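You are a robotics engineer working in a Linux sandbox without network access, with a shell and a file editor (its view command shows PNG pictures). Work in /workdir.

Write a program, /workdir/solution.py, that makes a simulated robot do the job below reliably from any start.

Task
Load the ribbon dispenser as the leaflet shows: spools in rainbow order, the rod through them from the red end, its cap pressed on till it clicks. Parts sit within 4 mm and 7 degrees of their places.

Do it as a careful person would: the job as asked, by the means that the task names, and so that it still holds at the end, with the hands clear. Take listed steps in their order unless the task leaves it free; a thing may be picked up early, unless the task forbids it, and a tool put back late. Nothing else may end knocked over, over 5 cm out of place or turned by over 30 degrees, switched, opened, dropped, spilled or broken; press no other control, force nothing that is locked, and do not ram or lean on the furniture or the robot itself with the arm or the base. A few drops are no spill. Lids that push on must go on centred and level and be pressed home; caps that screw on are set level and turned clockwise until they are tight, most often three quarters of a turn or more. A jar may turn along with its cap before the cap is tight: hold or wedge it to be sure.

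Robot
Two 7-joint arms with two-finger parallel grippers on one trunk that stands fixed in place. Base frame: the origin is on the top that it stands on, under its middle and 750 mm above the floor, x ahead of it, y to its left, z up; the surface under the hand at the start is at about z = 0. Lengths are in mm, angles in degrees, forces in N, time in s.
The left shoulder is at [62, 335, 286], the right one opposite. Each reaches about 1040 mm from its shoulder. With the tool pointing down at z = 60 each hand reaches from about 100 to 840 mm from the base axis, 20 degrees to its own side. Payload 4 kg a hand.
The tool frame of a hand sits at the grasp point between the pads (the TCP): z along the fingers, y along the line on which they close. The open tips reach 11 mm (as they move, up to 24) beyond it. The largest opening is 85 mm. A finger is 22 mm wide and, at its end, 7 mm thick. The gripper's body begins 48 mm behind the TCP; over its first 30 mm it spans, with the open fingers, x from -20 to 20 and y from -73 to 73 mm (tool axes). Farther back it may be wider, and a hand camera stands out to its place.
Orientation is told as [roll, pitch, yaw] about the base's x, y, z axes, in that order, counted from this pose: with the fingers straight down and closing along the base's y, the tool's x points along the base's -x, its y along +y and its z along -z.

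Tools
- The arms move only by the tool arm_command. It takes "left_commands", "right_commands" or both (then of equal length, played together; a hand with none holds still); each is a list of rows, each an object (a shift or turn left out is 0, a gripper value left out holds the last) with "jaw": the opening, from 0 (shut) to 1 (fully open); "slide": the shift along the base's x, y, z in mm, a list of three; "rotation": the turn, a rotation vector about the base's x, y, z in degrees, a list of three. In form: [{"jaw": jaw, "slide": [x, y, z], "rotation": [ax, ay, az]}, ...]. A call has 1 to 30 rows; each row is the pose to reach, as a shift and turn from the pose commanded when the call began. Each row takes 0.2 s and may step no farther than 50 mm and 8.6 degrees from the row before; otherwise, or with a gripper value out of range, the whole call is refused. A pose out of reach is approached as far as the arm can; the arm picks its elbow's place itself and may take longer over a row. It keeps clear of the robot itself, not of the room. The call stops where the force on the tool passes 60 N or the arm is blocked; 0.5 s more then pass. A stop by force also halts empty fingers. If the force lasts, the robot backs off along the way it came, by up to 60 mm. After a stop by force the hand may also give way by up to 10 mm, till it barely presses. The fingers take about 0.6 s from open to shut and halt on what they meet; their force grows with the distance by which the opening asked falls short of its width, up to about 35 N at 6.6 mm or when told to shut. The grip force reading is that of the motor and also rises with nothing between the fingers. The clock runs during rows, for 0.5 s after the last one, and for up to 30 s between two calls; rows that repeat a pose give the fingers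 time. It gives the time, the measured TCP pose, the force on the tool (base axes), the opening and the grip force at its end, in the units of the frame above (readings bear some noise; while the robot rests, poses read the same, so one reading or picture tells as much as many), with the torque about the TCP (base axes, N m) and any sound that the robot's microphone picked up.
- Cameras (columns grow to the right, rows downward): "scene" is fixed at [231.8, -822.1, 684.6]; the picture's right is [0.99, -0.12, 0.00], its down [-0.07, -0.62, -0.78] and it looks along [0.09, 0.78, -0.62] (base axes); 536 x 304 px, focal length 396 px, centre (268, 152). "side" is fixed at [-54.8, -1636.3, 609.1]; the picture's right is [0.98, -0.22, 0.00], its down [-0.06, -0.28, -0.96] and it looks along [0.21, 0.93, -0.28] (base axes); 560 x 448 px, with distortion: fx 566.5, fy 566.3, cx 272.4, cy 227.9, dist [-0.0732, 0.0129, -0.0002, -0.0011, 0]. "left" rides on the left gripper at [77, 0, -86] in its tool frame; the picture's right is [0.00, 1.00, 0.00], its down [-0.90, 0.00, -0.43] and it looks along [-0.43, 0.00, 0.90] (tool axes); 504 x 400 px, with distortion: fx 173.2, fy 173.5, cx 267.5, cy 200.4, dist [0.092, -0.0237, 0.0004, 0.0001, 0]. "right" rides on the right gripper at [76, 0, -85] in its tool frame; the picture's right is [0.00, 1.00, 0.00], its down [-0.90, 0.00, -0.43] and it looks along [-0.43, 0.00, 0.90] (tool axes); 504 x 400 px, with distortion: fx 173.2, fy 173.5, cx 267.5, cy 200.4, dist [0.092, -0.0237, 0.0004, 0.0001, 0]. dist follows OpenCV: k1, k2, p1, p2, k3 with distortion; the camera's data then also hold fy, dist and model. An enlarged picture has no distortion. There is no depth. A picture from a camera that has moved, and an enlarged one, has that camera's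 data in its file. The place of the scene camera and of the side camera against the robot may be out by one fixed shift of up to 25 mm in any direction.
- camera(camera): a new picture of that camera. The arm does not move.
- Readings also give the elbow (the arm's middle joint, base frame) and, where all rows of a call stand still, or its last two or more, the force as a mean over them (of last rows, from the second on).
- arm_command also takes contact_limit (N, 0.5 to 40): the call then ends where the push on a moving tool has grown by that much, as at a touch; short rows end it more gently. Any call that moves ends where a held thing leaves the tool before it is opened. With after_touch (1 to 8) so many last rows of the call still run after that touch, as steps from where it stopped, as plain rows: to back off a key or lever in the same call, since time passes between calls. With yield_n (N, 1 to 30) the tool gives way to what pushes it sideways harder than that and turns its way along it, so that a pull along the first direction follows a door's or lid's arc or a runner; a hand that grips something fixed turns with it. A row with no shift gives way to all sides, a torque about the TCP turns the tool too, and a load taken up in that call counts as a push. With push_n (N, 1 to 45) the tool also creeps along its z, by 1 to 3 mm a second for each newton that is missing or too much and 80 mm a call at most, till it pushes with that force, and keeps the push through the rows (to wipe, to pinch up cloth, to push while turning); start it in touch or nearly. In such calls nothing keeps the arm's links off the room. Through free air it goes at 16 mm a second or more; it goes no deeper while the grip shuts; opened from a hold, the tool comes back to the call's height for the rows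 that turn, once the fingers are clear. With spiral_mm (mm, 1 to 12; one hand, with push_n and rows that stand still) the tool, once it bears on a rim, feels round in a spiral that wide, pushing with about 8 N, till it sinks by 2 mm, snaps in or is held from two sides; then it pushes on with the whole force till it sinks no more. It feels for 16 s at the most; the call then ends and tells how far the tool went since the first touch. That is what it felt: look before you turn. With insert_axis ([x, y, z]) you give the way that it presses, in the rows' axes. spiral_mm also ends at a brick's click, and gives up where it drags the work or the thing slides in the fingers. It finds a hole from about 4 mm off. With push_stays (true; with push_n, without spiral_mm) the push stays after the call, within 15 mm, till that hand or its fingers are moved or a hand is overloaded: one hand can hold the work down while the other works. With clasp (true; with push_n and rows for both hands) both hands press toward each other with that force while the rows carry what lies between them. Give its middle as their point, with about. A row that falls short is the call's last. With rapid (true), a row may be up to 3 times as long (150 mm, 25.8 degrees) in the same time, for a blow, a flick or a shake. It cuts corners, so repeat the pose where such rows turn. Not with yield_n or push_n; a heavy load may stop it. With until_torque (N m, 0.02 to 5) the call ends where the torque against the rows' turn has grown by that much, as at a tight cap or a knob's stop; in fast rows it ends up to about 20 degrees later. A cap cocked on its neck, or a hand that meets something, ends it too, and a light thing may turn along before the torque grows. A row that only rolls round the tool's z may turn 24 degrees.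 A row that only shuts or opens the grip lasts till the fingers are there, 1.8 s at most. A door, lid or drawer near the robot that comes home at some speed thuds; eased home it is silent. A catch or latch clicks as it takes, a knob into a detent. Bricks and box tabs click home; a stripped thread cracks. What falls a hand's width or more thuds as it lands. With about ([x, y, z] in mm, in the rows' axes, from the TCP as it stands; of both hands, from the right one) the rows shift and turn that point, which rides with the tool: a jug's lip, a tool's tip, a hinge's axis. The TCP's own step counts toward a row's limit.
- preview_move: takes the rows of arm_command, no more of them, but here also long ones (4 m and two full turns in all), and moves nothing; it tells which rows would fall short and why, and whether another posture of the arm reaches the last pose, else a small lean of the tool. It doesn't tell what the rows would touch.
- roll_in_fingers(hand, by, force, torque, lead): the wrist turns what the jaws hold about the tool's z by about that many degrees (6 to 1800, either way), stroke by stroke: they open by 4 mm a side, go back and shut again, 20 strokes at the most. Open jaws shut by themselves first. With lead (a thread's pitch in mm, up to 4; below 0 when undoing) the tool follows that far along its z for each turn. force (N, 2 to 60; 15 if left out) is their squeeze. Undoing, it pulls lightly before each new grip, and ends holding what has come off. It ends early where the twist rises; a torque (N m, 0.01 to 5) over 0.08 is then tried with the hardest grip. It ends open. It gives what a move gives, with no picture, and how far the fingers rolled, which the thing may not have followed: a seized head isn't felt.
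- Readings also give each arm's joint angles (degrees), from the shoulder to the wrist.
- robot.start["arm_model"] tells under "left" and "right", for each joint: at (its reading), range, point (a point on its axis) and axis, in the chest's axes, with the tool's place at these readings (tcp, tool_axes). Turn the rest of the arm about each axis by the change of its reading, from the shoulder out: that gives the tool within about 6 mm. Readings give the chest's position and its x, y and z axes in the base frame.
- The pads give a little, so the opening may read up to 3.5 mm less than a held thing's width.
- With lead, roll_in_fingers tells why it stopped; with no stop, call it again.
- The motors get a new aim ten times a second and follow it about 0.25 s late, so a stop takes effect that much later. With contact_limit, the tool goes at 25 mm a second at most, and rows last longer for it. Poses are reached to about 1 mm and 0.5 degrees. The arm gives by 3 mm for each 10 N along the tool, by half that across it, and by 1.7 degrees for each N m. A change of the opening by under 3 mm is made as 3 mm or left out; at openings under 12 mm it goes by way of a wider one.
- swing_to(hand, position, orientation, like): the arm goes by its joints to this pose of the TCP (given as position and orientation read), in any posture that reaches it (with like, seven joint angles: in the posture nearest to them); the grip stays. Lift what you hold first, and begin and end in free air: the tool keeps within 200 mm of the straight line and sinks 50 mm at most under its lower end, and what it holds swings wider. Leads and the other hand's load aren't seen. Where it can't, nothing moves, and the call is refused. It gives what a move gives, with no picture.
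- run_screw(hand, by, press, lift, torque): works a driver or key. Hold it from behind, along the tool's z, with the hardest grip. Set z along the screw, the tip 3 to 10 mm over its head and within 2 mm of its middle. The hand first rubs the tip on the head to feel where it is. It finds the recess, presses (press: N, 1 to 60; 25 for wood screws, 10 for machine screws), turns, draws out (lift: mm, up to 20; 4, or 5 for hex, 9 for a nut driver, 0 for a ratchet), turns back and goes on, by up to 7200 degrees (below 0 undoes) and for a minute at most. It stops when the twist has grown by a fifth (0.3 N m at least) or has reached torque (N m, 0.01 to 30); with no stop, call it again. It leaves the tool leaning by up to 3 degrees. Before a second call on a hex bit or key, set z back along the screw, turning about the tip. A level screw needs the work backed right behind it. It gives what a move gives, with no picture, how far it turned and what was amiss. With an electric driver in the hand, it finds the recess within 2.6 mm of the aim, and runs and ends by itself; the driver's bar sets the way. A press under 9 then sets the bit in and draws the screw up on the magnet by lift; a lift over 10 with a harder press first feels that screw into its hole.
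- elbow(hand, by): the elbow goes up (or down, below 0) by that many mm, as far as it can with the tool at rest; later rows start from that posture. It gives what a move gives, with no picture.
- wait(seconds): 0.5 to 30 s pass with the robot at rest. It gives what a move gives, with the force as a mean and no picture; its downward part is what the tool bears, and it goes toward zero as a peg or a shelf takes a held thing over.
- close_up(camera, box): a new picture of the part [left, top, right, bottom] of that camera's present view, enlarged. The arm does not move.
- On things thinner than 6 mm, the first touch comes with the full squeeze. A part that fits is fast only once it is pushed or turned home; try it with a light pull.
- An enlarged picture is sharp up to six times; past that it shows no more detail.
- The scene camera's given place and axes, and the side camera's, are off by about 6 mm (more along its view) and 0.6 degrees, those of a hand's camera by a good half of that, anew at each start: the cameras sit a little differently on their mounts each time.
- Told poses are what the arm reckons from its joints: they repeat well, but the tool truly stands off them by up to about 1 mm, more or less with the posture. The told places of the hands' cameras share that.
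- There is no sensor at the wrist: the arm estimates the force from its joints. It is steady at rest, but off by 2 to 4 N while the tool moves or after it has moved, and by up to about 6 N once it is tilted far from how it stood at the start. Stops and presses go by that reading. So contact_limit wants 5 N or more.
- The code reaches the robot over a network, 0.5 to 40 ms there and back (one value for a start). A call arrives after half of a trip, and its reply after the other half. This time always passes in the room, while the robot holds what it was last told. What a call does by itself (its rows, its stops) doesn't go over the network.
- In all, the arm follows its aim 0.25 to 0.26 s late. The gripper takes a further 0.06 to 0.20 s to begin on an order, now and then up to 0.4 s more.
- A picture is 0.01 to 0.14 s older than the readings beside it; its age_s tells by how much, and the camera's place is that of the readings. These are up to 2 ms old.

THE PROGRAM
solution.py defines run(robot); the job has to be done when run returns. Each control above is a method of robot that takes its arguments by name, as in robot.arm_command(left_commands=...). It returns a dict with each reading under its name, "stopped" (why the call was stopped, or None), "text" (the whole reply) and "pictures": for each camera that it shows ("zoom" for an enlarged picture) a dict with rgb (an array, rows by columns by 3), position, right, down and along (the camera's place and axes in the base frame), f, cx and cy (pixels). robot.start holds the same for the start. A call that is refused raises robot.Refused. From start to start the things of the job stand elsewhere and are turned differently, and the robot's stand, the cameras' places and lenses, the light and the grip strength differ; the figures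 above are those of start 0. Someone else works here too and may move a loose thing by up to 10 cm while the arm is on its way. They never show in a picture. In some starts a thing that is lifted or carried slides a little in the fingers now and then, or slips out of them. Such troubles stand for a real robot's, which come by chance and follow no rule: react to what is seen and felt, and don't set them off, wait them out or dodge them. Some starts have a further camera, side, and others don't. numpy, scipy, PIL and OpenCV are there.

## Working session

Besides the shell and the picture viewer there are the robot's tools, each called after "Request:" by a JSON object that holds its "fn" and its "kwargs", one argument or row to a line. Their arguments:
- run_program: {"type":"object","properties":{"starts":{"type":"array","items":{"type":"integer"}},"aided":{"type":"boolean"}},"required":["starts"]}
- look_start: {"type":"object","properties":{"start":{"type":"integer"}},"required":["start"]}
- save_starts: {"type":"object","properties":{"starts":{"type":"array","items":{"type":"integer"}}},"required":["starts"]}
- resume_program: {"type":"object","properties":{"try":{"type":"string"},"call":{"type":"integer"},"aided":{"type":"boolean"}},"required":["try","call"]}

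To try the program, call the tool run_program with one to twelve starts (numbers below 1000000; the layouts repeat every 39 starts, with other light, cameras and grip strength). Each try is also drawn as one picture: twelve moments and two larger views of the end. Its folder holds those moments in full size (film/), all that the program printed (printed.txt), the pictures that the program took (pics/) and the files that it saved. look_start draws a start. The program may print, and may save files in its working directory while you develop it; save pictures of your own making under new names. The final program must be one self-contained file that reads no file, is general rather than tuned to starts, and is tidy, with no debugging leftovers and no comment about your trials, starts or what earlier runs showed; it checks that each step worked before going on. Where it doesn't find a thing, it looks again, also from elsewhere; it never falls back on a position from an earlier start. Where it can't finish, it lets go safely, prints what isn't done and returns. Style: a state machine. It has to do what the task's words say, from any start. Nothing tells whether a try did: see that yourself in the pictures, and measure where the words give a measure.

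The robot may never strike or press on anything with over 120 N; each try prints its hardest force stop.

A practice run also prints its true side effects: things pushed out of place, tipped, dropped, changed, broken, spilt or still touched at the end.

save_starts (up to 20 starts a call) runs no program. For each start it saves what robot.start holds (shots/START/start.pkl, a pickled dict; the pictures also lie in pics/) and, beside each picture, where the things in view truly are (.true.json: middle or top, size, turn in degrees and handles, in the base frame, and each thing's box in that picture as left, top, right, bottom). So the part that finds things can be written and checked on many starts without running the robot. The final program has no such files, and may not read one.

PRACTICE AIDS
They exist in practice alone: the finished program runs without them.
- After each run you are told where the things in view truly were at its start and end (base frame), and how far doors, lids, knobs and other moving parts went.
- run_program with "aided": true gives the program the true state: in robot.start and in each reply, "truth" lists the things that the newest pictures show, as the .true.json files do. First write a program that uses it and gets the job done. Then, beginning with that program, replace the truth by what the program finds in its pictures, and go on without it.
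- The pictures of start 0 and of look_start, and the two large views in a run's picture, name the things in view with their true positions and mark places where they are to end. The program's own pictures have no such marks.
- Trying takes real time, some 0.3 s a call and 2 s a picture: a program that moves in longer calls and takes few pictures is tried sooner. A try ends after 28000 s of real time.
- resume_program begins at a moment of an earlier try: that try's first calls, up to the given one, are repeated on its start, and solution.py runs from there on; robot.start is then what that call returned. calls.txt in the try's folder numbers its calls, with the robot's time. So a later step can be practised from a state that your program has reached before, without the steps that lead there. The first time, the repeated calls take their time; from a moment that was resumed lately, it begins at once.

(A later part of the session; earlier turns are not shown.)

Request:
{"fn": "run_program", "kwargs": {
  "starts": [437,500,501,502,503,504,505,506,507,508,509,510]
}}

```text
start 437: the program ran to its end; ended at 447 s after 259 calls; force stops 0; side effects: none; picture: runs/039_start437/film.png
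truly, at the start (base frame, mm): ribbon dispenser middle [326.0, -54.0, 29.0], turned -77.0 degrees; red spool middle [230.0, -165.0, 11.0], turned -113.0 degrees; orange spool middle [452.0, 310.0, 11.0], turned -33.0 degrees; yellow spool middle [438.0, -311.0, 11.0], turned 54.0 degrees; green spool middle [117.0, -8.0, 11.0], turned 26.0 degrees; teal spool middle [364.0, 172.0, 11.0], turned 31.0 degrees; blue spool middle [309.0, -246.0, 11.0], turned 145.0 degrees; purple spool middle [70.0, 177.0, 11.0], turned -3.0 degrees; pink spool middle [188.0, -425.0, 11.0], turned 155.0 degrees; wooden rod middle [438.0, -28.0, 28.0], turned -167.0 degrees; end cap middle [301.0, -330.0, 13.0], turned -170.0 degrees; leaflet middle [631.0, 17.0, 133.0], turned -77.0 degrees; rod rest middle [434.0, -13.0, 15.0], turned -77.0 degrees
truly, at the end (base frame, mm): ribbon dispenser middle [327.0, -50.0, 29.0], turned -78.0 degrees; red spool middle [307.0, 43.0, 39.0], turned 12.0 degrees; orange spool middle [313.0, 16.0, 39.0], turned -168.0 degrees; yellow spool middle [319.0, -11.0, 39.0], turned 12.0 degrees; green spool middle [325.0, -37.0, 39.0], turned -168.0 degrees; teal spool middle [330.0, -64.0, 39.0], turned 12.0 degrees; blue spool middle [336.0, -91.0, 39.0], turned 12.0 degrees; purple spool middle [342.0, -117.0, 39.0], turned -168.0 degrees; pink spool middle [348.0, -145.0, 39.0], turned -168.0 degrees; wooden rod middle [327.0, -45.0, 39.0], turned -168.0 degrees; end cap middle [356.0, -181.0, 39.0], turned 12.0 degrees; rod rest middle [435.0, -13.0, 15.0], turned -77.0 degrees; leaflet middle [631.0, 17.0, 133.0], turned -77.0 degrees; flameless candle middle [501.0, -709.0, 32.0], turned -79.0 degrees; candle cup middle [403.0, -729.0, 9.0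], turned -79.0 degrees; corner post middle [456.0, -820.0, 80.0], turned 11.0 degrees
Done: the spools are in rainbow order, the rod is through them and its cap is on.

start 500: the program ran to its end; ended at 460 s after 270 calls; force stops 0; side effects: none; picture: runs/039_start500/film.png
truly, at the start (base frame, mm): ribbon dispenser middle [330.0, -141.0, 29.0], turned -79.0 degrees; red spool middle [265.0, -420.0, 11.0], turned -51.0 degrees; orange spool middle [342.0, 211.0, 11.0], turned 160.0 degrees; yellow spool middle [398.0, -561.0, 11.0], turned 16.0 degrees; green spool middle [326.0, 91.0, 11.0], turned 43.0 degrees; teal spool middle [408.0, 116.0, 11.0], turned 142.0 degrees; blue spool middle [205.0, -254.0, 11.0], turned -170.0 degrees; purple spool middle [211.0, 163.0, 11.0], turned -78.0 degrees; pink spool middle [525.0, -341.0, 11.0], turned 141.0 degrees; wooden rod middle [444.0, -119.0, 28.0], turned -169.0 degrees; end cap middle [437.0, -401.0, 13.0], turned -96.0 degrees; leaflet middle [638.0, -81.0, 133.0], turned -79.0 degrees; rod rest middle [440.0, -104.0, 15.0], turned -79.0 degrees
truly, at the end (base frame, mm): ribbon dispenser middle [328.0, -140.0, 29.0], turned -77.0 degrees; red spool middle [307.0, -47.0, 39.0], turned 13.0 degrees; orange spool middle [313.0, -73.0, 39.0], turned -167.0 degrees; yellow spool middle [319.0, -101.0, 39.0], turned 13.0 degrees; green spool middle [325.0, -128.0, 39.0], turned 13.0 degrees; teal spool middle [331.0, -154.0, 39.0], turned 13.0 degrees; blue spool middle [337.0, -181.0, 39.0], turned -167.0 degrees; purple spool middle [343.0, -208.0, 39.0], turned 13.0 degrees; pink spool middle [349.0, -234.0, 39.0], turned -167.0 degrees; wooden rod middle [326.0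, -135.0, 39.0], turned -167.0 degrees; end cap middle [357.0, -271.0, 39.0], turned 13.0 degrees; rod rest middle [440.0, -104.0, 15.0], turned -79.0 degrees; leaflet middle [638.0, -81.0, 133.0], turned -79.0 degrees; burner cap middle [287.0, 686.0, 185.0], turned -79.0 degrees
fetch (cap): the fingers closed to 0 mm
Done: the spools are in rainbow order, the rod is through them and its cap is on.

start 501: the program ran to its end; ended at 468 s after 295 calls; force stops 0; side effects: none; picture: runs/039_start501/film.png
truly, at the start (base frame, mm): ribbon dispenser middle [504.0, 105.0, 29.0], turned -166.0 degrees; red spool middle [102.0, 120.0, 11.0], turned -152.0 degrees; orange spool middle [736.0, 372.0, 11.0], turned 10.0 degrees; yellow spool middle [127.0, -43.0, 11.0], turned 139.0 degrees; green spool middle [613.0, 286.0, 11.0], turned -154.0 degrees; teal spool middle [710.0, 100.0, 11.0], turned -157.0 degrees; blue spool middle [203.0, 324.0, 11.0], turned 60.0 degrees; purple spool middle [799.0, 148.0, 11.0], turned 137.0 degrees; pink spool middle [278.0, 109.0, 11.0], turned 137.0 degrees; wooden rod middle [531.0, -8.0, 28.0], turned 104.0 degrees; end cap middle [303.0, 41.0, 13.0], turned 132.0 degrees; rod rest middle [546.0, -4.0, 15.0], turned -166.0 degrees; leaflet middle [579.0, -200.0, 133.0], turned -166.0 degrees
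truly, at the end (base frame, mm): ribbon dispenser middle [451.0, 150.0, 29.0], turned -122.0 degrees; red spool middle [501.0, 231.0, 39.0], turned -32.0 degrees; orange spool middle [487.0, 208.0, 39.0], turned -32.0 degrees; yellow spool middle [473.0, 185.0, 39.0], turned 148.0 degrees; green spool middle [458.0, 161.0, 39.0], turned 148.0 degrees; teal spool middle [444.0, 139.0, 40.0], turned -32.0 degrees; blue spool middle [430.0, 115.0, 39.0], turned 148.0 degrees; purple spool middle [415.0, 91.0, 39.0], turned 148.0 degrees; pink spool middle [400.0, 67.0, 39.0], turned -32.0 degrees; wooden rod middle [454.0, 154.0, 39.0], turned 148.0 degrees; end cap middle [380.0, 36.0, 39.0], turned -32.0 degrees; rod rest middle [546.0, -3.0, 15.0], turned -166.0 degrees; leaflet middle [579.0, -200.0, 133.0], turned -166.0 degrees
seat (orange): stopped (left hand): the held thing left the tool; the commanded pose is now the measured one
Done: the spools are in rainbow order, the rod is through them and its cap is on.

start 502: the program ran to its end; ended at 540 s after 335 calls; force stops 0; side effects: none; picture: runs/039_start502/film.png
truly, at the start (base frame, mm): ribbon dispenser middle [187.0, -188.0, 29.0], turned -135.0 degrees; red spool middle [408.0, -327.0, 11.0], turned -5.0 degrees; orange spool middle [199.0, -23.0, 11.0], turned 79.0 degrees; yellow spool middle [507.0, -406.0, 11.0], turned 127.0 degrees; green spool middle [340.0, 174.0, 11.0], turned 64.0 degrees; teal spool middle [313.0, 311.0, 11.0], turned -38.0 degrees; blue spool middle [225.0, -285.0, 11.0], turned -107.0 degrees; purple spool middle [218.0, 182.0, 11.0], turned 56.0 degrees; pink spool middle [315.0, -224.0, 11.0], turned 139.0 degrees; wooden rod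 middle [432.0, -93.0, 28.0], turned -171.0 degrees; end cap middle [209.0, -391.0, 13.0], turned -28.0 degrees; rod rest middle [429.0, -78.0, 15.0], turned -81.0 degrees; leaflet middle [627.0, -60.0, 133.0], turned -81.0 degrees; flameless candle middle [500.0, -710.0, 32.0], turned -79.0 degrees; candle cup middle [402.0, -729.0, 9.0], turned -79.0 degrees; corner post middle [456.0, -820.0, 80.0], turned 11.0 degrees
truly, at the end (base frame, mm): ribbon dispenser middle [274.0, -124.0, 29.0], turned -89.0 degrees; red spool middle [272.0, -29.0, 39.0], turned 1.0 degrees; orange spool middle [273.0, -56.0, 39.0], turned 1.0 degrees; yellow spool middle [273.0, -84.0, 39.0], turned 1.0 degrees; green spool middle [274.0, -111.0, 39.0], turned 1.0 degrees; teal spool middle [274.0, -138.0, 40.0], turned 1.0 degrees; blue spool middle [274.0, -166.0, 39.0], turned -179.0 degrees; purple spool middle [275.0, -193.0, 39.0], turned 1.0 degrees; pink spool middle [275.0, -221.0, 39.0], turned -179.0 degrees; wooden rod middle [273.0, -119.0, 39.0], turned -179.0 degrees; end cap middle [275.0, -259.0, 39.0], turned 1.0 degrees; rod rest middle [429.0, -78.0, 15.0], turned -81.0 degrees; leaflet middle [627.0, -60.0, 133.0], turned -81.0 degrees
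seat (pink): the spool does not go down into its slot
Done: the spools are in rainbow order, the rod is through them and its cap is on.

start 503: the program ran to its end; ended at 509 s after 284 calls; force stops 0; side effects: none; picture: runs/039_start503/film.png
truly, at the start (base frame, mm): ribbon dispenser middle [276.0, -124.0, 29.0], turned -76.0 degrees; red spool middle [229.0, -343.0, 11.0], turned 56.0 degrees; orange spool middle [402.0, 169.0, 11.0], turned 120.0 degrees; yellow spool middle [216.0, -441.0, 11.0], turned 58.0 degrees; green spool middle [195.0, 128.0, 11.0], turned -83.0 degrees; teal spool middle [256.0, 201.0, 11.0], turned -91.0 degrees; blue spool middle [392.0, -424.0, 11.0], turned -38.0 degrees; purple spool middle [327.0, 88.0, 11.0], turned 64.0 degrees; pink spool middle [555.0, -395.0, 11.0], turned 7.0 degrees; wooden rod middle [388.0, -98.0, 28.0], turned -166.0 degrees; end cap middle [448.0, -347.0, 13.0], turned 106.0 degrees; leaflet middle [581.0, -51.0, 133.0], turned -76.0 degrees; rod rest middle [384.0, -83.0, 15.0], turned -76.0 degrees; flameless candle middle [465.0, -745.0, 32.0], turned -79.0 degrees; candle cup middle [367.0, -764.0, 9.0], turned -79.0 degrees; corner post middle [421.0, -855.0, 80.0], turned 11.0 degrees
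truly, at the end (base frame, mm): ribbon dispenser middle [276.0, -124.0, 29.0], turned -77.0 degrees; red spool middle [254.0, -30.0, 39.0], turned -167.0 degrees; orange spool middle [260.0, -57.0, 40.0], turned -167.0 degrees; yellow spool middle [267.0, -84.0, 39.0], turned -167.0 degrees; green spool middle [273.0, -110.0, 40.0], turned -167.0 degrees; teal spool middle [279.0, -137.0, 39.0], turned 13.0 degrees; blue spool middle [286.0, -164.0, 39.0], turned 13.0 degrees; purple spool middle [292.0, -191.0, 39.0], turned 13.0 degrees; pink spool middle [299.0, -218.0, 39.0], turned 13.0 degrees; wooden rod middle [274.0, -119.0, 39.0], turned -166.0 degrees; end cap middle [307.0, -254.0, 39.0], turned 14.0 degrees; rod rest middle [385.0, -83.0, 15.0], turned -77.0 degrees; leaflet middle [581.0, -51.0, 133.0], turned -76.0 degrees
Done: the spools are in rainbow order, the rod is through them and its cap is on.

start 504: the program ran to its end; ended at 438 s after 253 calls; force stops 0; side effects: none; picture: runs/039_start504/film.png
truly, at the start (base frame, mm): ribbon dispenser middle [295.0, -35.0, 29.0], turned -79.0 degrees; red spool middle [406.0, -380.0, 11.0], turned -27.0 degrees; orange spool middle [221.0, 197.0, 11.0], turned -118.0 degrees; yellow spool middle [326.0, -311.0, 11.0], turned -34.0 degrees; green spool middle [137.0, 63.0, 11.0], turned 111.0 degrees; teal spool middle [293.0, 372.0, 11.0], turned -97.0 degrees; blue spool middle [216.0, -339.0, 11.0], turned -102.0 degrees; purple spool middle [363.0, 282.0, 11.0], turned 109.0 degrees; pink spool middle [398.0, -211.0, 11.0], turned -79.0 degrees; wooden rod middle [409.0, -13.0, 28.0], turned -169.0 degrees; end cap middle [138.0, -118.0, 13.0], turned -157.0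 degrees; leaflet middle [603.0, 25.0, 133.0], turned -79.0 degrees; rod rest middle [405.0, 2.0, 15.0], turned -79.0 degrees; flameless candle middle [465.0, -674.0, 32.0], turned -79.0 degrees; candle cup middle [367.0, -693.0, 9.0], turned -79.0 degrees
truly, at the end (base frame, mm): ribbon dispenser middle [296.0, -34.0, 29.0], turned -79.0 degrees; red spool middle [278.0, 61.0, 39.0], turned 11.0 degrees; orange spool middle [283.0, 33.0, 39.0], turned -169.0 degrees; yellow spool middle [289.0, 7.0, 39.0], turned 11.0 degrees; green spool middle [294.0, -21.0, 39.0], turned -169.0 degrees; teal spool middle [299.0, -48.0, 39.0], turned -169.0 degrees; blue spool middle [304.0, -74.0, 39.0], turned 11.0 degrees; purple spool middle [309.0, -101.0, 39.0], turned 11.0 degrees; pink spool middle [315.0, -129.0, 39.0], turned 11.0 degrees; wooden rod middle [296.0, -29.0, 39.0], turned -169.0 degrees; end cap middle [322.0, -166.0, 39.0], turned -169.0 degrees; rod rest middle [405.0, 2.0, 15.0], turned -79.0 degrees; leaflet middle [603.0, 25.0, 133.0], turned -79.0 degrees; burner cap middle [252.0, 792.0, 185.0], turned -79.0 degrees
Done: the spools are in rainbow order, the rod is through them and its cap is on.

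start 505: the program ran to its end; ended at 488 s after 276 calls; force stops 0; side effects: none; picture: runs/039_start505/film.png
truly, at the start (base frame, mm): ribbon dispenser middle [333.0, -75.0, 29.0], turned -79.0 degrees; red spool middle [486.0, -329.0, 11.0], turned -26.0 degrees; orange spool middle [328.0, 313.0, 11.0], turned -31.0 degrees; yellow spool middle [371.0, -481.0, 11.0], turned -133.0 degrees; green spool middle [303.0, 143.0, 11.0], turned -105.0 degrees; teal spool middle [395.0, 198.0, 11.0], turned -47.0 degrees; blue spool middle [424.0, -244.0, 11.0], turned 121.0 degrees; purple spool middle [113.0, 26.0, 11.0], turned -126.0 degrees; pink spool middle [251.0, -209.0, 11.0], turned -109.0 degrees; wooden rod middle [446.0, -52.0, 28.0], turned -169.0 degrees; end cap middle [167.0, -168.0, 13.0], turned 48.0 degrees; leaflet middle [640.0, -12.0, 133.0], turned -79.0 degrees; rod rest middle [442.0, -37.0, 15.0], turned -79.0 degrees
truly, at the end (base frame, mm): ribbon dispenser middle [335.0, -76.0, 29.0], turned -80.0 degrees; red spool middle [318.0, 19.0, 39.0], turned -170.0 degrees; orange spool middle [323.0, -8.0, 39.0], turned -170.0 degrees; yellow spool middle [328.0, -35.0, 39.0], turned -170.0 degrees; green spool middle [333.0, -62.0, 39.0], turned 10.0 degrees; teal spool middle [338.0, -89.0, 39.0], turned -170.0 degrees; blue spool middle [343.0, -116.0, 40.0], turned 10.0 degrees; purple spool middle [348.0, -143.0, 39.0], turned 10.0 degrees; pink spool middle [353.0, -170.0, 39.0], turned -170.0 degrees; wooden rod middle [334.0, -70.0, 39.0], turned -170.0 degrees; end cap middle [359.0, -208.0, 39.0], turned 10.0 degrees; rod rest middle [442.0, -37.0, 15.0], turned -78.0 degrees; leaflet middle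 [640.0, -12.0, 133.0], turned -79.0 degrees; burner cap middle [287.0, 757.0, 185.0], turned -79.0 degrees; burner grate middle [170.0, 734.0, 185.0], turned -79.0 degrees
Done: the spools are in rainbow order, the rod is through them and its cap is on.

start 506: the program ran to its end; ended at 551 s after 304 calls; force stops 0; side effects: none; picture: runs/039_start506/film.png
truly, at the start (base frame, mm): ribbon dispenser middle [454.0, 309.0, 29.0], turned 36.0 degrees; red spool middle [393.0, 124.0, 11.0], turned 23.0 degrees; orange spool middle [877.0, 185.0, 11.0], turned -15.0 degrees; yellow spool middle [237.0, 239.0, 11.0], turned -22.0 degrees; green spool middle [728.0, 229.0, 11.0], turned 66.0 degrees; teal spool middle [654.0, 102.0, 11.0], turned 52.0 degrees; blue spool middle [322.0, 26.0, 11.0], turned -132.0 degrees; purple spool middle [774.0, -7.0, 11.0], turned -154.0 degrees; pink spool middle [183.0, 148.0, 11.0], turned -93.0 degrees; wooden rod middle [522.0, -15.0, 28.0], turned 105.0 degrees; end cap middle [223.0, -79.0, 13.0], turned -164.0 degrees; leaflet middle [574.0, -206.0, 133.0], turned -165.0 degrees; rod rest middle [537.0, -10.0, 15.0], turned -165.0 degrees
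truly, at the end (base frame, mm): ribbon dispenser middle [509.0, 255.0, 29.0], turned 68.0 degrees; red spool middle [474.0, 166.0, 39.0], turned -22.0 degrees; orange spool middle [484.0, 192.0, 39.0], turned -22.0 degrees; yellow spool middle [494.0, 217.0, 40.0], turned -22.0 degrees; green spool middle [504.0, 243.0, 39.0], turned 158.0 degrees; teal spool middle [514.0, 268.0, 39.0], turned 158.0 degrees; blue spool middle [524.0, 294.0, 39.0], turned 158.0 degrees; purple spool middle [535.0, 320.0, 40.0], turned -22.0 degrees; pink spool middle [545.0, 346.0, 40.0], turned -22.0 degrees; wooden rod middle [508.0, 250.0, 39.0], turned 158.0 degrees; end cap middle [559.0, 380.0, 39.0], turned -22.0 degrees; leaflet middle [574.0, -206.0, 133.0], turned -165.0 degrees; rod rest middle [537.0, -11.0, 15.0], turned -165.0 degrees
thread (rod): the rod's tip was caught
Done: the spools are in rainbow order, the rod is through them and its cap is on.

start 507: the program ran to its end; ended at 476 s after 267 calls; force stops 0; side effects: none; picture: runs/039_start507/film.png
truly, at the start (base frame, mm): ribbon dispenser middle [332.0, -74.0, 29.0], turned -78.0 degrees; red spool middle [180.0, -294.0, 11.0], turned 172.0 degrees; orange spool middle [266.0, 184.0, 11.0], turned -171.0 degrees; yellow spool middle [156.0, -207.0, 11.0], turned 126.0 degrees; green spool middle [128.0, 25.0, 11.0], turned 19.0 degrees; teal spool middle [414.0, 193.0, 11.0], turned 48.0 degrees; blue spool middle [358.0, -367.0, 11.0], turned 161.0 degrees; purple spool middle [287.0, 341.0, 11.0], turned -46.0 degrees; pink spool middle [439.0, -328.0, 11.0], turned 64.0 degrees; wooden rod middle [445.0, -50.0, 28.0], turned -168.0 degrees; end cap middle [446.0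, -232.0, 13.0], turned 15.0 degrees; leaflet middle [639.0, -9.0, 133.0], turned -78.0 degrees; rod rest middle [442.0, -35.0, 15.0], turned -78.0 degrees; flameless candle middle [501.0, -709.0, 32.0], turned -79.0 degrees; candle cup middle [403.0, -729.0, 9.0], turned -79.0 degrees; corner post middle [456.0, -820.0, 80.0], turned 11.0 degrees
truly, at the end (base frame, mm): ribbon dispenser middle [335.0, -71.0, 29.0], turned -79.0 degrees; red spool middle [317.0, 23.0, 40.0], turned -169.0 degrees; orange spool middle [322.0, -4.0, 39.0], turned -169.0 degrees; yellow spool middle [328.0, -31.0, 39.0], turned -169.0 degrees; green spool middle [333.0, -58.0, 39.0], turned -169.0 degrees; teal spool middle [338.0, -86.0, 39.0], turned 11.0 degrees; blue spool middle [343.0, -113.0, 39.0], turned -169.0 degrees; purple spool middle [348.0, -140.0, 40.0], turned -169.0 degrees; pink spool middle [353.0, -167.0, 39.0], turned 11.0 degrees; wooden rod middle [334.0, -66.0, 39.0], turned -169.0 degrees; end cap middle [359.0, -203.0, 39.0], turned 11.0 degrees; rod rest middle [442.0, -35.0, 15.0], turned -78.0 degrees; leaflet middle [639.0, -9.0, 133.0], turned -78.0 degrees
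Done: the spools are in rainbow order, the rod is through them and its cap is on.

start 508: the program ran to its end; ended at 479 s after 273 calls; force stops 0; side effects: none; picture: runs/039_start508/film.png
truly, at the start (base frame, mm): ribbon dispenser middle [495.0, 98.0, 29.0], turned -163.0 degrees; red spool middle [380.0, 276.0, 11.0], turned 79.0 degrees; orange spool middle [795.0, 249.0, 11.0], turned 11.0 degrees; yellow spool middle [292.0, 56.0, 11.0], turned 49.0 degrees; green spool middle [590.0, 259.0, 11.0], turned -124.0 degrees; teal spool middle [721.0, 191.0, 11.0], turned -2.0 degrees; blue spool middle [217.0, -19.0, 11.0], turned -6.0 degrees; purple spool middle [707.0, 346.0, 11.0], turned 31.0 degrees; pink spool middle [326.0, 203.0, 11.0], turned 5.0 degrees; wooden rod middle [528.0, -12.0, 28.0], turned 107.0 degrees; end cap middle [170.0, 131.0, 13.0], turned 43.0 degrees; leaflet middle [586.0, -202.0, 133.0], turned -163.0 degrees; rod rest middle [542.0, -7.0, 15.0], turned -163.0 degrees
truly, at the end (base frame, mm): ribbon dispenser middle [496.0, 98.0, 29.0], turned -163.0 degrees; red spool middle [588.0, 127.0, 39.0], turned -73.0 degrees; orange spool middle [562.0, 119.0, 40.0], turned 107.0 degrees; yellow spool middle [536.0, 111.0, 39.0], turned 107.0 degrees; green spool middle [509.0, 102.0, 39.0], turned 107.0 degrees; teal spool middle [484.0, 95.0, 39.0], turned -73.0 degrees; blue spool middle [457.0, 86.0, 39.0], turned 107.0 degrees; purple spool middle [431.0, 78.0, 39.0], turned -73.0 degrees; pink spool middle [404.0, 70.0, 39.0], turned 107.0 degrees; wooden rod middle [501.0, 101.0, 39.0], turned -73.0 degrees; end cap middle [368.0, 59.0, 39.0], turned 107.0 degrees; rod rest middle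 [542.0, -7.0, 15.0], turned -163.0 degrees; leaflet middle [586.0, -202.0, 133.0], turned -163.0 degrees
Done: the spools are in rainbow order, the rod is through them and its cap is on.

start 509: the program ran to its end; ended at 532 s after 295 calls; force stops 0; side effects: none; picture: runs/039_start509/film.png
truly, at the start (base frame, mm): ribbon dispenser middle [258.0, -143.0, 29.0], turned -77.0 degrees; red spool middle [470.0, -475.0, 11.0], turned 168.0 degrees; orange spool middle [437.0, 246.0, 11.0], turned -119.0 degrees; yellow spool middle [229.0, -521.0, 11.0], turned 111.0 degrees; green spool middle [373.0, 142.0, 11.0], turned -42.0 degrees; teal spool middle [176.0, 156.0, 11.0], turned -81.0 degrees; blue spool middle [193.0, -314.0, 11.0], turned -36.0 degrees; purple spool middle [96.0, 216.0, 11.0], turned 5.0 degrees; pink spool middle [434.0, -376.0, 11.0], turned -32.0 degrees; wooden rod middle [370.0, -117.0, 28.0], turned -167.0 degrees; end cap middle [287.0, -350.0, 13.0], turned 88.0 degrees; leaflet middle [563.0, -73.0, 133.0], turned -77.0 degrees; rod rest middle [366.0, -103.0, 15.0], turned -77.0 degrees
truly, at the end (base frame, mm): ribbon dispenser middle [254.0, -145.0, 29.0], turned -76.0 degrees; red spool middle [230.0, -52.0, 39.0], turned -166.0 degrees; orange spool middle [237.0, -79.0, 39.0], turned 14.0 degrees; yellow spool middle [244.0, -106.0, 39.0], turned -166.0 degrees; green spool middle [250.0, -133.0, 39.0], turned 14.0 degrees; teal spool middle [257.0, -159.0, 39.0], turned 14.0 degrees; blue spool middle [264.0, -186.0, 39.0], turned 14.0 degrees; purple spool middle [271.0, -213.0, 39.0], turned -166.0 degrees; pink spool middle [278.0, -239.0, 39.0], turned -166.0 degrees; wooden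 rod middle [252.0, -140.0, 39.0], turned -166.0 degrees; end cap middle [286.0, -275.0, 39.0], turned -166.0 degrees; rod rest middle [366.0, -103.0, 15.0], turned -77.0 degrees; leaflet middle [563.0, -73.0, 133.0], turned -77.0 degrees
fetch (green): stopped in row 4 (left hand): the held thing left the tool; the commanded pose is now the measured one
Done: the spools are in rainbow order, the rod is through them and its cap is on.

start 510: the program ran to its end; ended at 585 s after 312 calls; force stops 0; side effects: none; picture: runs/039_start510/film.png
truly, at the start (base frame, mm): ribbon dispenser middle [174.0, -89.0, 29.0], turned 43.0 degrees; red spool middle [366.0, -397.0, 11.0], turned -150.0 degrees; orange spool middle [314.0, 333.0, 11.0], turned -124.0 degrees; yellow spool middle [322.0, -250.0, 11.0], turned -83.0 degrees; green spool middle [218.0, 141.0, 11.0], turned 27.0 degrees; teal spool middle [323.0, 186.0, 11.0], turned -114.0 degrees; blue spool middle [485.0, -355.0, 11.0], turned 117.0 degrees; purple spool middle [415.0, 348.0, 11.0], turned 81.0 degrees; pink spool middle [336.0, -72.0, 11.0], turned 82.0 degrees; wooden rod middle [444.0, 23.0, 28.0], turned -169.0 degrees; end cap middle [431.0, -241.0, 13.0], turned -131.0 degrees; rod rest middle [440.0, 37.0, 15.0], turned -79.0 degrees; leaflet middle [638.0, 61.0, 133.0], turned -79.0 degrees; flameless candle middle [501.0, -639.0, 32.0], turned -79.0 degrees; candle cup middle [402.0, -658.0, 9.0], turned -79.0 degrees
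truly, at the end (base frame, mm): ribbon dispenser middle [331.0, -100.0, 29.0], turned 105.0 degrees; red spool middle [356.0, -193.0, 39.0], turned 15.0 degrees; orange spool middle [349.0, -166.0, 39.0], turned -165.0 degrees; yellow spool middle [341.0, -139.0, 39.0], turned 15.0 degrees; green spool middle [334.0, -113.0, 39.0], turned 15.0 degrees; teal spool middle [327.0, -87.0, 39.0], turned -165.0 degrees; blue spool middle [320.0, -60.0, 39.0], turned -165.0 degrees; purple spool middle [312.0, -34.0, 39.0], turned -165.0 degrees; pink spool middle [305.0, -8.0, 39.0], turned 15.0 degrees; wooden rod middle [332.0, -105.0, 39.0], turned -165.0 degrees; end cap middle [295.0, 29.0, 39.0], turned -165.0 degrees; rod rest middle [440.0, 37.0, 15.0], turned -79.0 degrees; leaflet middle [638.0, 61.0, 133.0], turned -79.0 degrees; burner cap middle [287.0, 828.0, 185.0], turned -79.0 degrees
seat (pink): the dispenser is not in sight
Done: the spools are in rainbow order, the rod is through them and its cap is on.
```

```bash
cd /workdir && cat > tmp/end039.py <<'EOF'
import numpy as np
D={
437:((327,-50,-78),[(307,43,39,12),(313,16,39,-168),(319,-11,39,12),(325,-37,39,-168),(330,-64,39,12),(336,-91,39,12),(342,-117,39,-168),(348,-145,39,-168),(327,-45,39,-168),(356,-181,39,12)]),
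500:((328,-140,-77),[(307,-47,39,13),(313,-73,39,-167),(319,-101,39,13),(325,-128,39,13),(331,-154,39,13),(337,-181,39,-167),(343,-208,39,13),(349,-234,39,-167),(326,-135,39,-167),(357,-271,39,13)]),
501:((451,150,-122),[(501,231,39,-32),(487,208,39,-32),(473,185,39,148),(458,161,39,148),(444,139,40,-32),(430,115,39,148),(415,91,39,148),(400,67,39,-32),(454,154,39,148),(380,36,39,-32)]),
502:((274,-124,-89),[(272,-29,39,1),(273,-56,39,1),(273,-84,39,1),(274,-111,39,1),(274,-138,40,1),(274,-166,39,-179),(275,-193,39,1),(275,-221,39,-179),(273,-119,39,-179),(275,-259,39,1)]),
503:((276,-124,-77),[(254,-30,39,-167),(260,-57,40,-167),(267,-84,39,-167),(273,-110,40,-167),(279,-137,39,13),(286,-164,39,13),(292,-191,39,13),(299,-218,39,13),(274,-119,39,-166),(307,-254,39,14)]),
504:((296,-34,-79),[(278,61,39,11),(283,33,39,-169),(289,7,39,11),(294,-21,39,-169),(299,-48,39,-169),(304,-74,39,11),(309,-101,39,11),(315,-129,39,11),(296,-29,39,-169),(322,-166,39,-169)]),
505:((335,-76,-80),[(318,19,39,-170),(323,-8,39,-170),(328,-35,39,-170),(333,-62,39,10),(338,-89,39,-170),(343,-116,40,10),(348,-143,39,10),(353,-170,39,-170),(334,-70,39,-170),(359,-208,39,10)]),
506:((509,255,68),[(474,166,39,-22),(484,192,39,-22),(494,217,40,-22),(504,243,39,158),(514,268,39,158),(524,294,39,158),(535,320,40,-22),(545,346,40,-22),(508,250,39,158),(559,380,39,-22)]),
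507:((335,-71,-79),[(317,23,40,-169),(322,-4,39,-169),(328,-31,39,-169),(333,-58,39,-169),(338,-86,39,11),(343,-113,39,-169),(348,-140,40,-169),(353,-167,39,11),(334,-66,39,-169),(359,-203,39,11)]),
508:((496,98,-163),[(588,127,39,-73),(562,119,40,107),(536,111,39,107),(509,102,39,107),(484,95,39,-73),(457,86,39,107),(431,78,39,-73),(404,70,39,107),(501,101,39,-73),(368,59,39,107)]),
509:((254,-145,-76),[(230,-52,39,-166),(237,-79,39,14),(244,-106,39,-166),(250,-133,39,14),(257,-159,39,14),(264,-186,39,14),(271,-213,39,-166),(278,-239,39,-166),(252,-140,39,-166),(286,-275,39,-166)]),
510:((331,-100,105),[(356,-193,39,15),(349,-166,39,-165),(341,-139,39,15),(334,-113,39,15),(327,-87,39,-165),(320,-60,39,-165),(312,-34,39,-165),(305,-8,39,15),(332,-105,39,-165),(295,29,39,-165)]),
}
EOF
sed -n '/^for s/,$p' tmp/end025.py >> tmp/end039.py; python tmp/end039.py
grep -n "arm_command" runs/039_start502/calls.txt | wc -l
```

```text
437 spool max off 1.5 rod -4.9 1.0 cap 134.2 1.1 rod->cap 139.1 turn 0.0
500 spool max off 1.4 rod -5.3 -0.8 cap 134.2 -1.2 rod->cap 139.5 turn 0.0
501 spool max off 1.4 rod -5.0 0.4 cap 134.3 0.2 rod->cap 139.3 turn 0.0
502 spool max off 1.3 rod -5.0 -0.9 cap 135.0 -1.4 rod->cap 140.0 turn 0.0
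503 spool max off 1.4 rod -5.3 -0.8 cap 133.6 1.0 rod->cap 139.0 turn 1.0
504 spool max off 1.0 rod -4.9 1.0 cap 134.5 0.3 rod->cap 139.4 turn 0.0
505 spool max off 1.5 rod -6.1 0.1 cap 134.2 0.7 rod->cap 140.2 turn 0.0
506 spool max off 2.0 rod -5.0 -0.9 cap 134.6 0.5 rod->cap 139.6 turn 0.0
507 spool max off 1.8 rod -5.1 -0.0 cap 134.2 -1.6 rod->cap 139.3 turn 0.0
508 spool max off 1.5 rod -5.7 -1.4 cap 133.8 -0.1 rod->cap 139.5 turn 0.0
509 spool max off 1.5 rod -5.3 -0.7 cap 133.9 -0.4 rod->cap 139.2 turn 0.0
510 spool max off 1.5 rod -5.1 0.3 cap 133.9 1.4 rod->cap 139.0 turn 0.0
158
```

```bash
cd /workdir && cmp solution.py tmp/solution_039.py && echo SAME && wc -l solution.py && python3 -m py_compile solution.py && echo COMPILES && grep -nE "open\(|np\.load|pickle|imread|imwrite|truth|\.save" solution.py; grep -nE "^(import|from) " solution.py; grep -niE "#.*(start [0-9]|trial|earlier run|debug)" solution.py; ls
```

```text
SAME
2690 solution.py
COMPILES
7:from collections import Counter, namedtuple
8:from contextlib import suppress
9:from copy import copy
10:from functools import cached_property, lru_cache
11:from itertools import product
13:import cv2
14:import numpy as np
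15:from scipy import ndimage
16:from scipy.optimize import least_squares
17:from scipy.sparse.csgraph import dijkstra
18:from scipy.spatial import ConvexHull
19:from scipy.spatial.distance import cdist
20:from scipy.spatial.transform import Rotation
__pycache__
a1.py
a2.py
a3.py
a4.py
a5.py
a6.py
a7.py
a8.py
a9.py
build.sh
cp.py
dev.py
devtools.py
ed.py
f1.py
f2.py
f3.py
kin0.py
lg
lib0.py
mkres.py
ml.py
mont.py
mp.py
off.py
pics
py
rp.py
runs
shots
sim.py
simall.sh
solution.py
src
start0
survey.py
t1.py
t2.py
t3.py
t4.py
t5.py
tg.py
tk.py
tmp
top.py
tri.py
ts.py
tt.py
x_collect.py
x_drop.py
x_log.py
```

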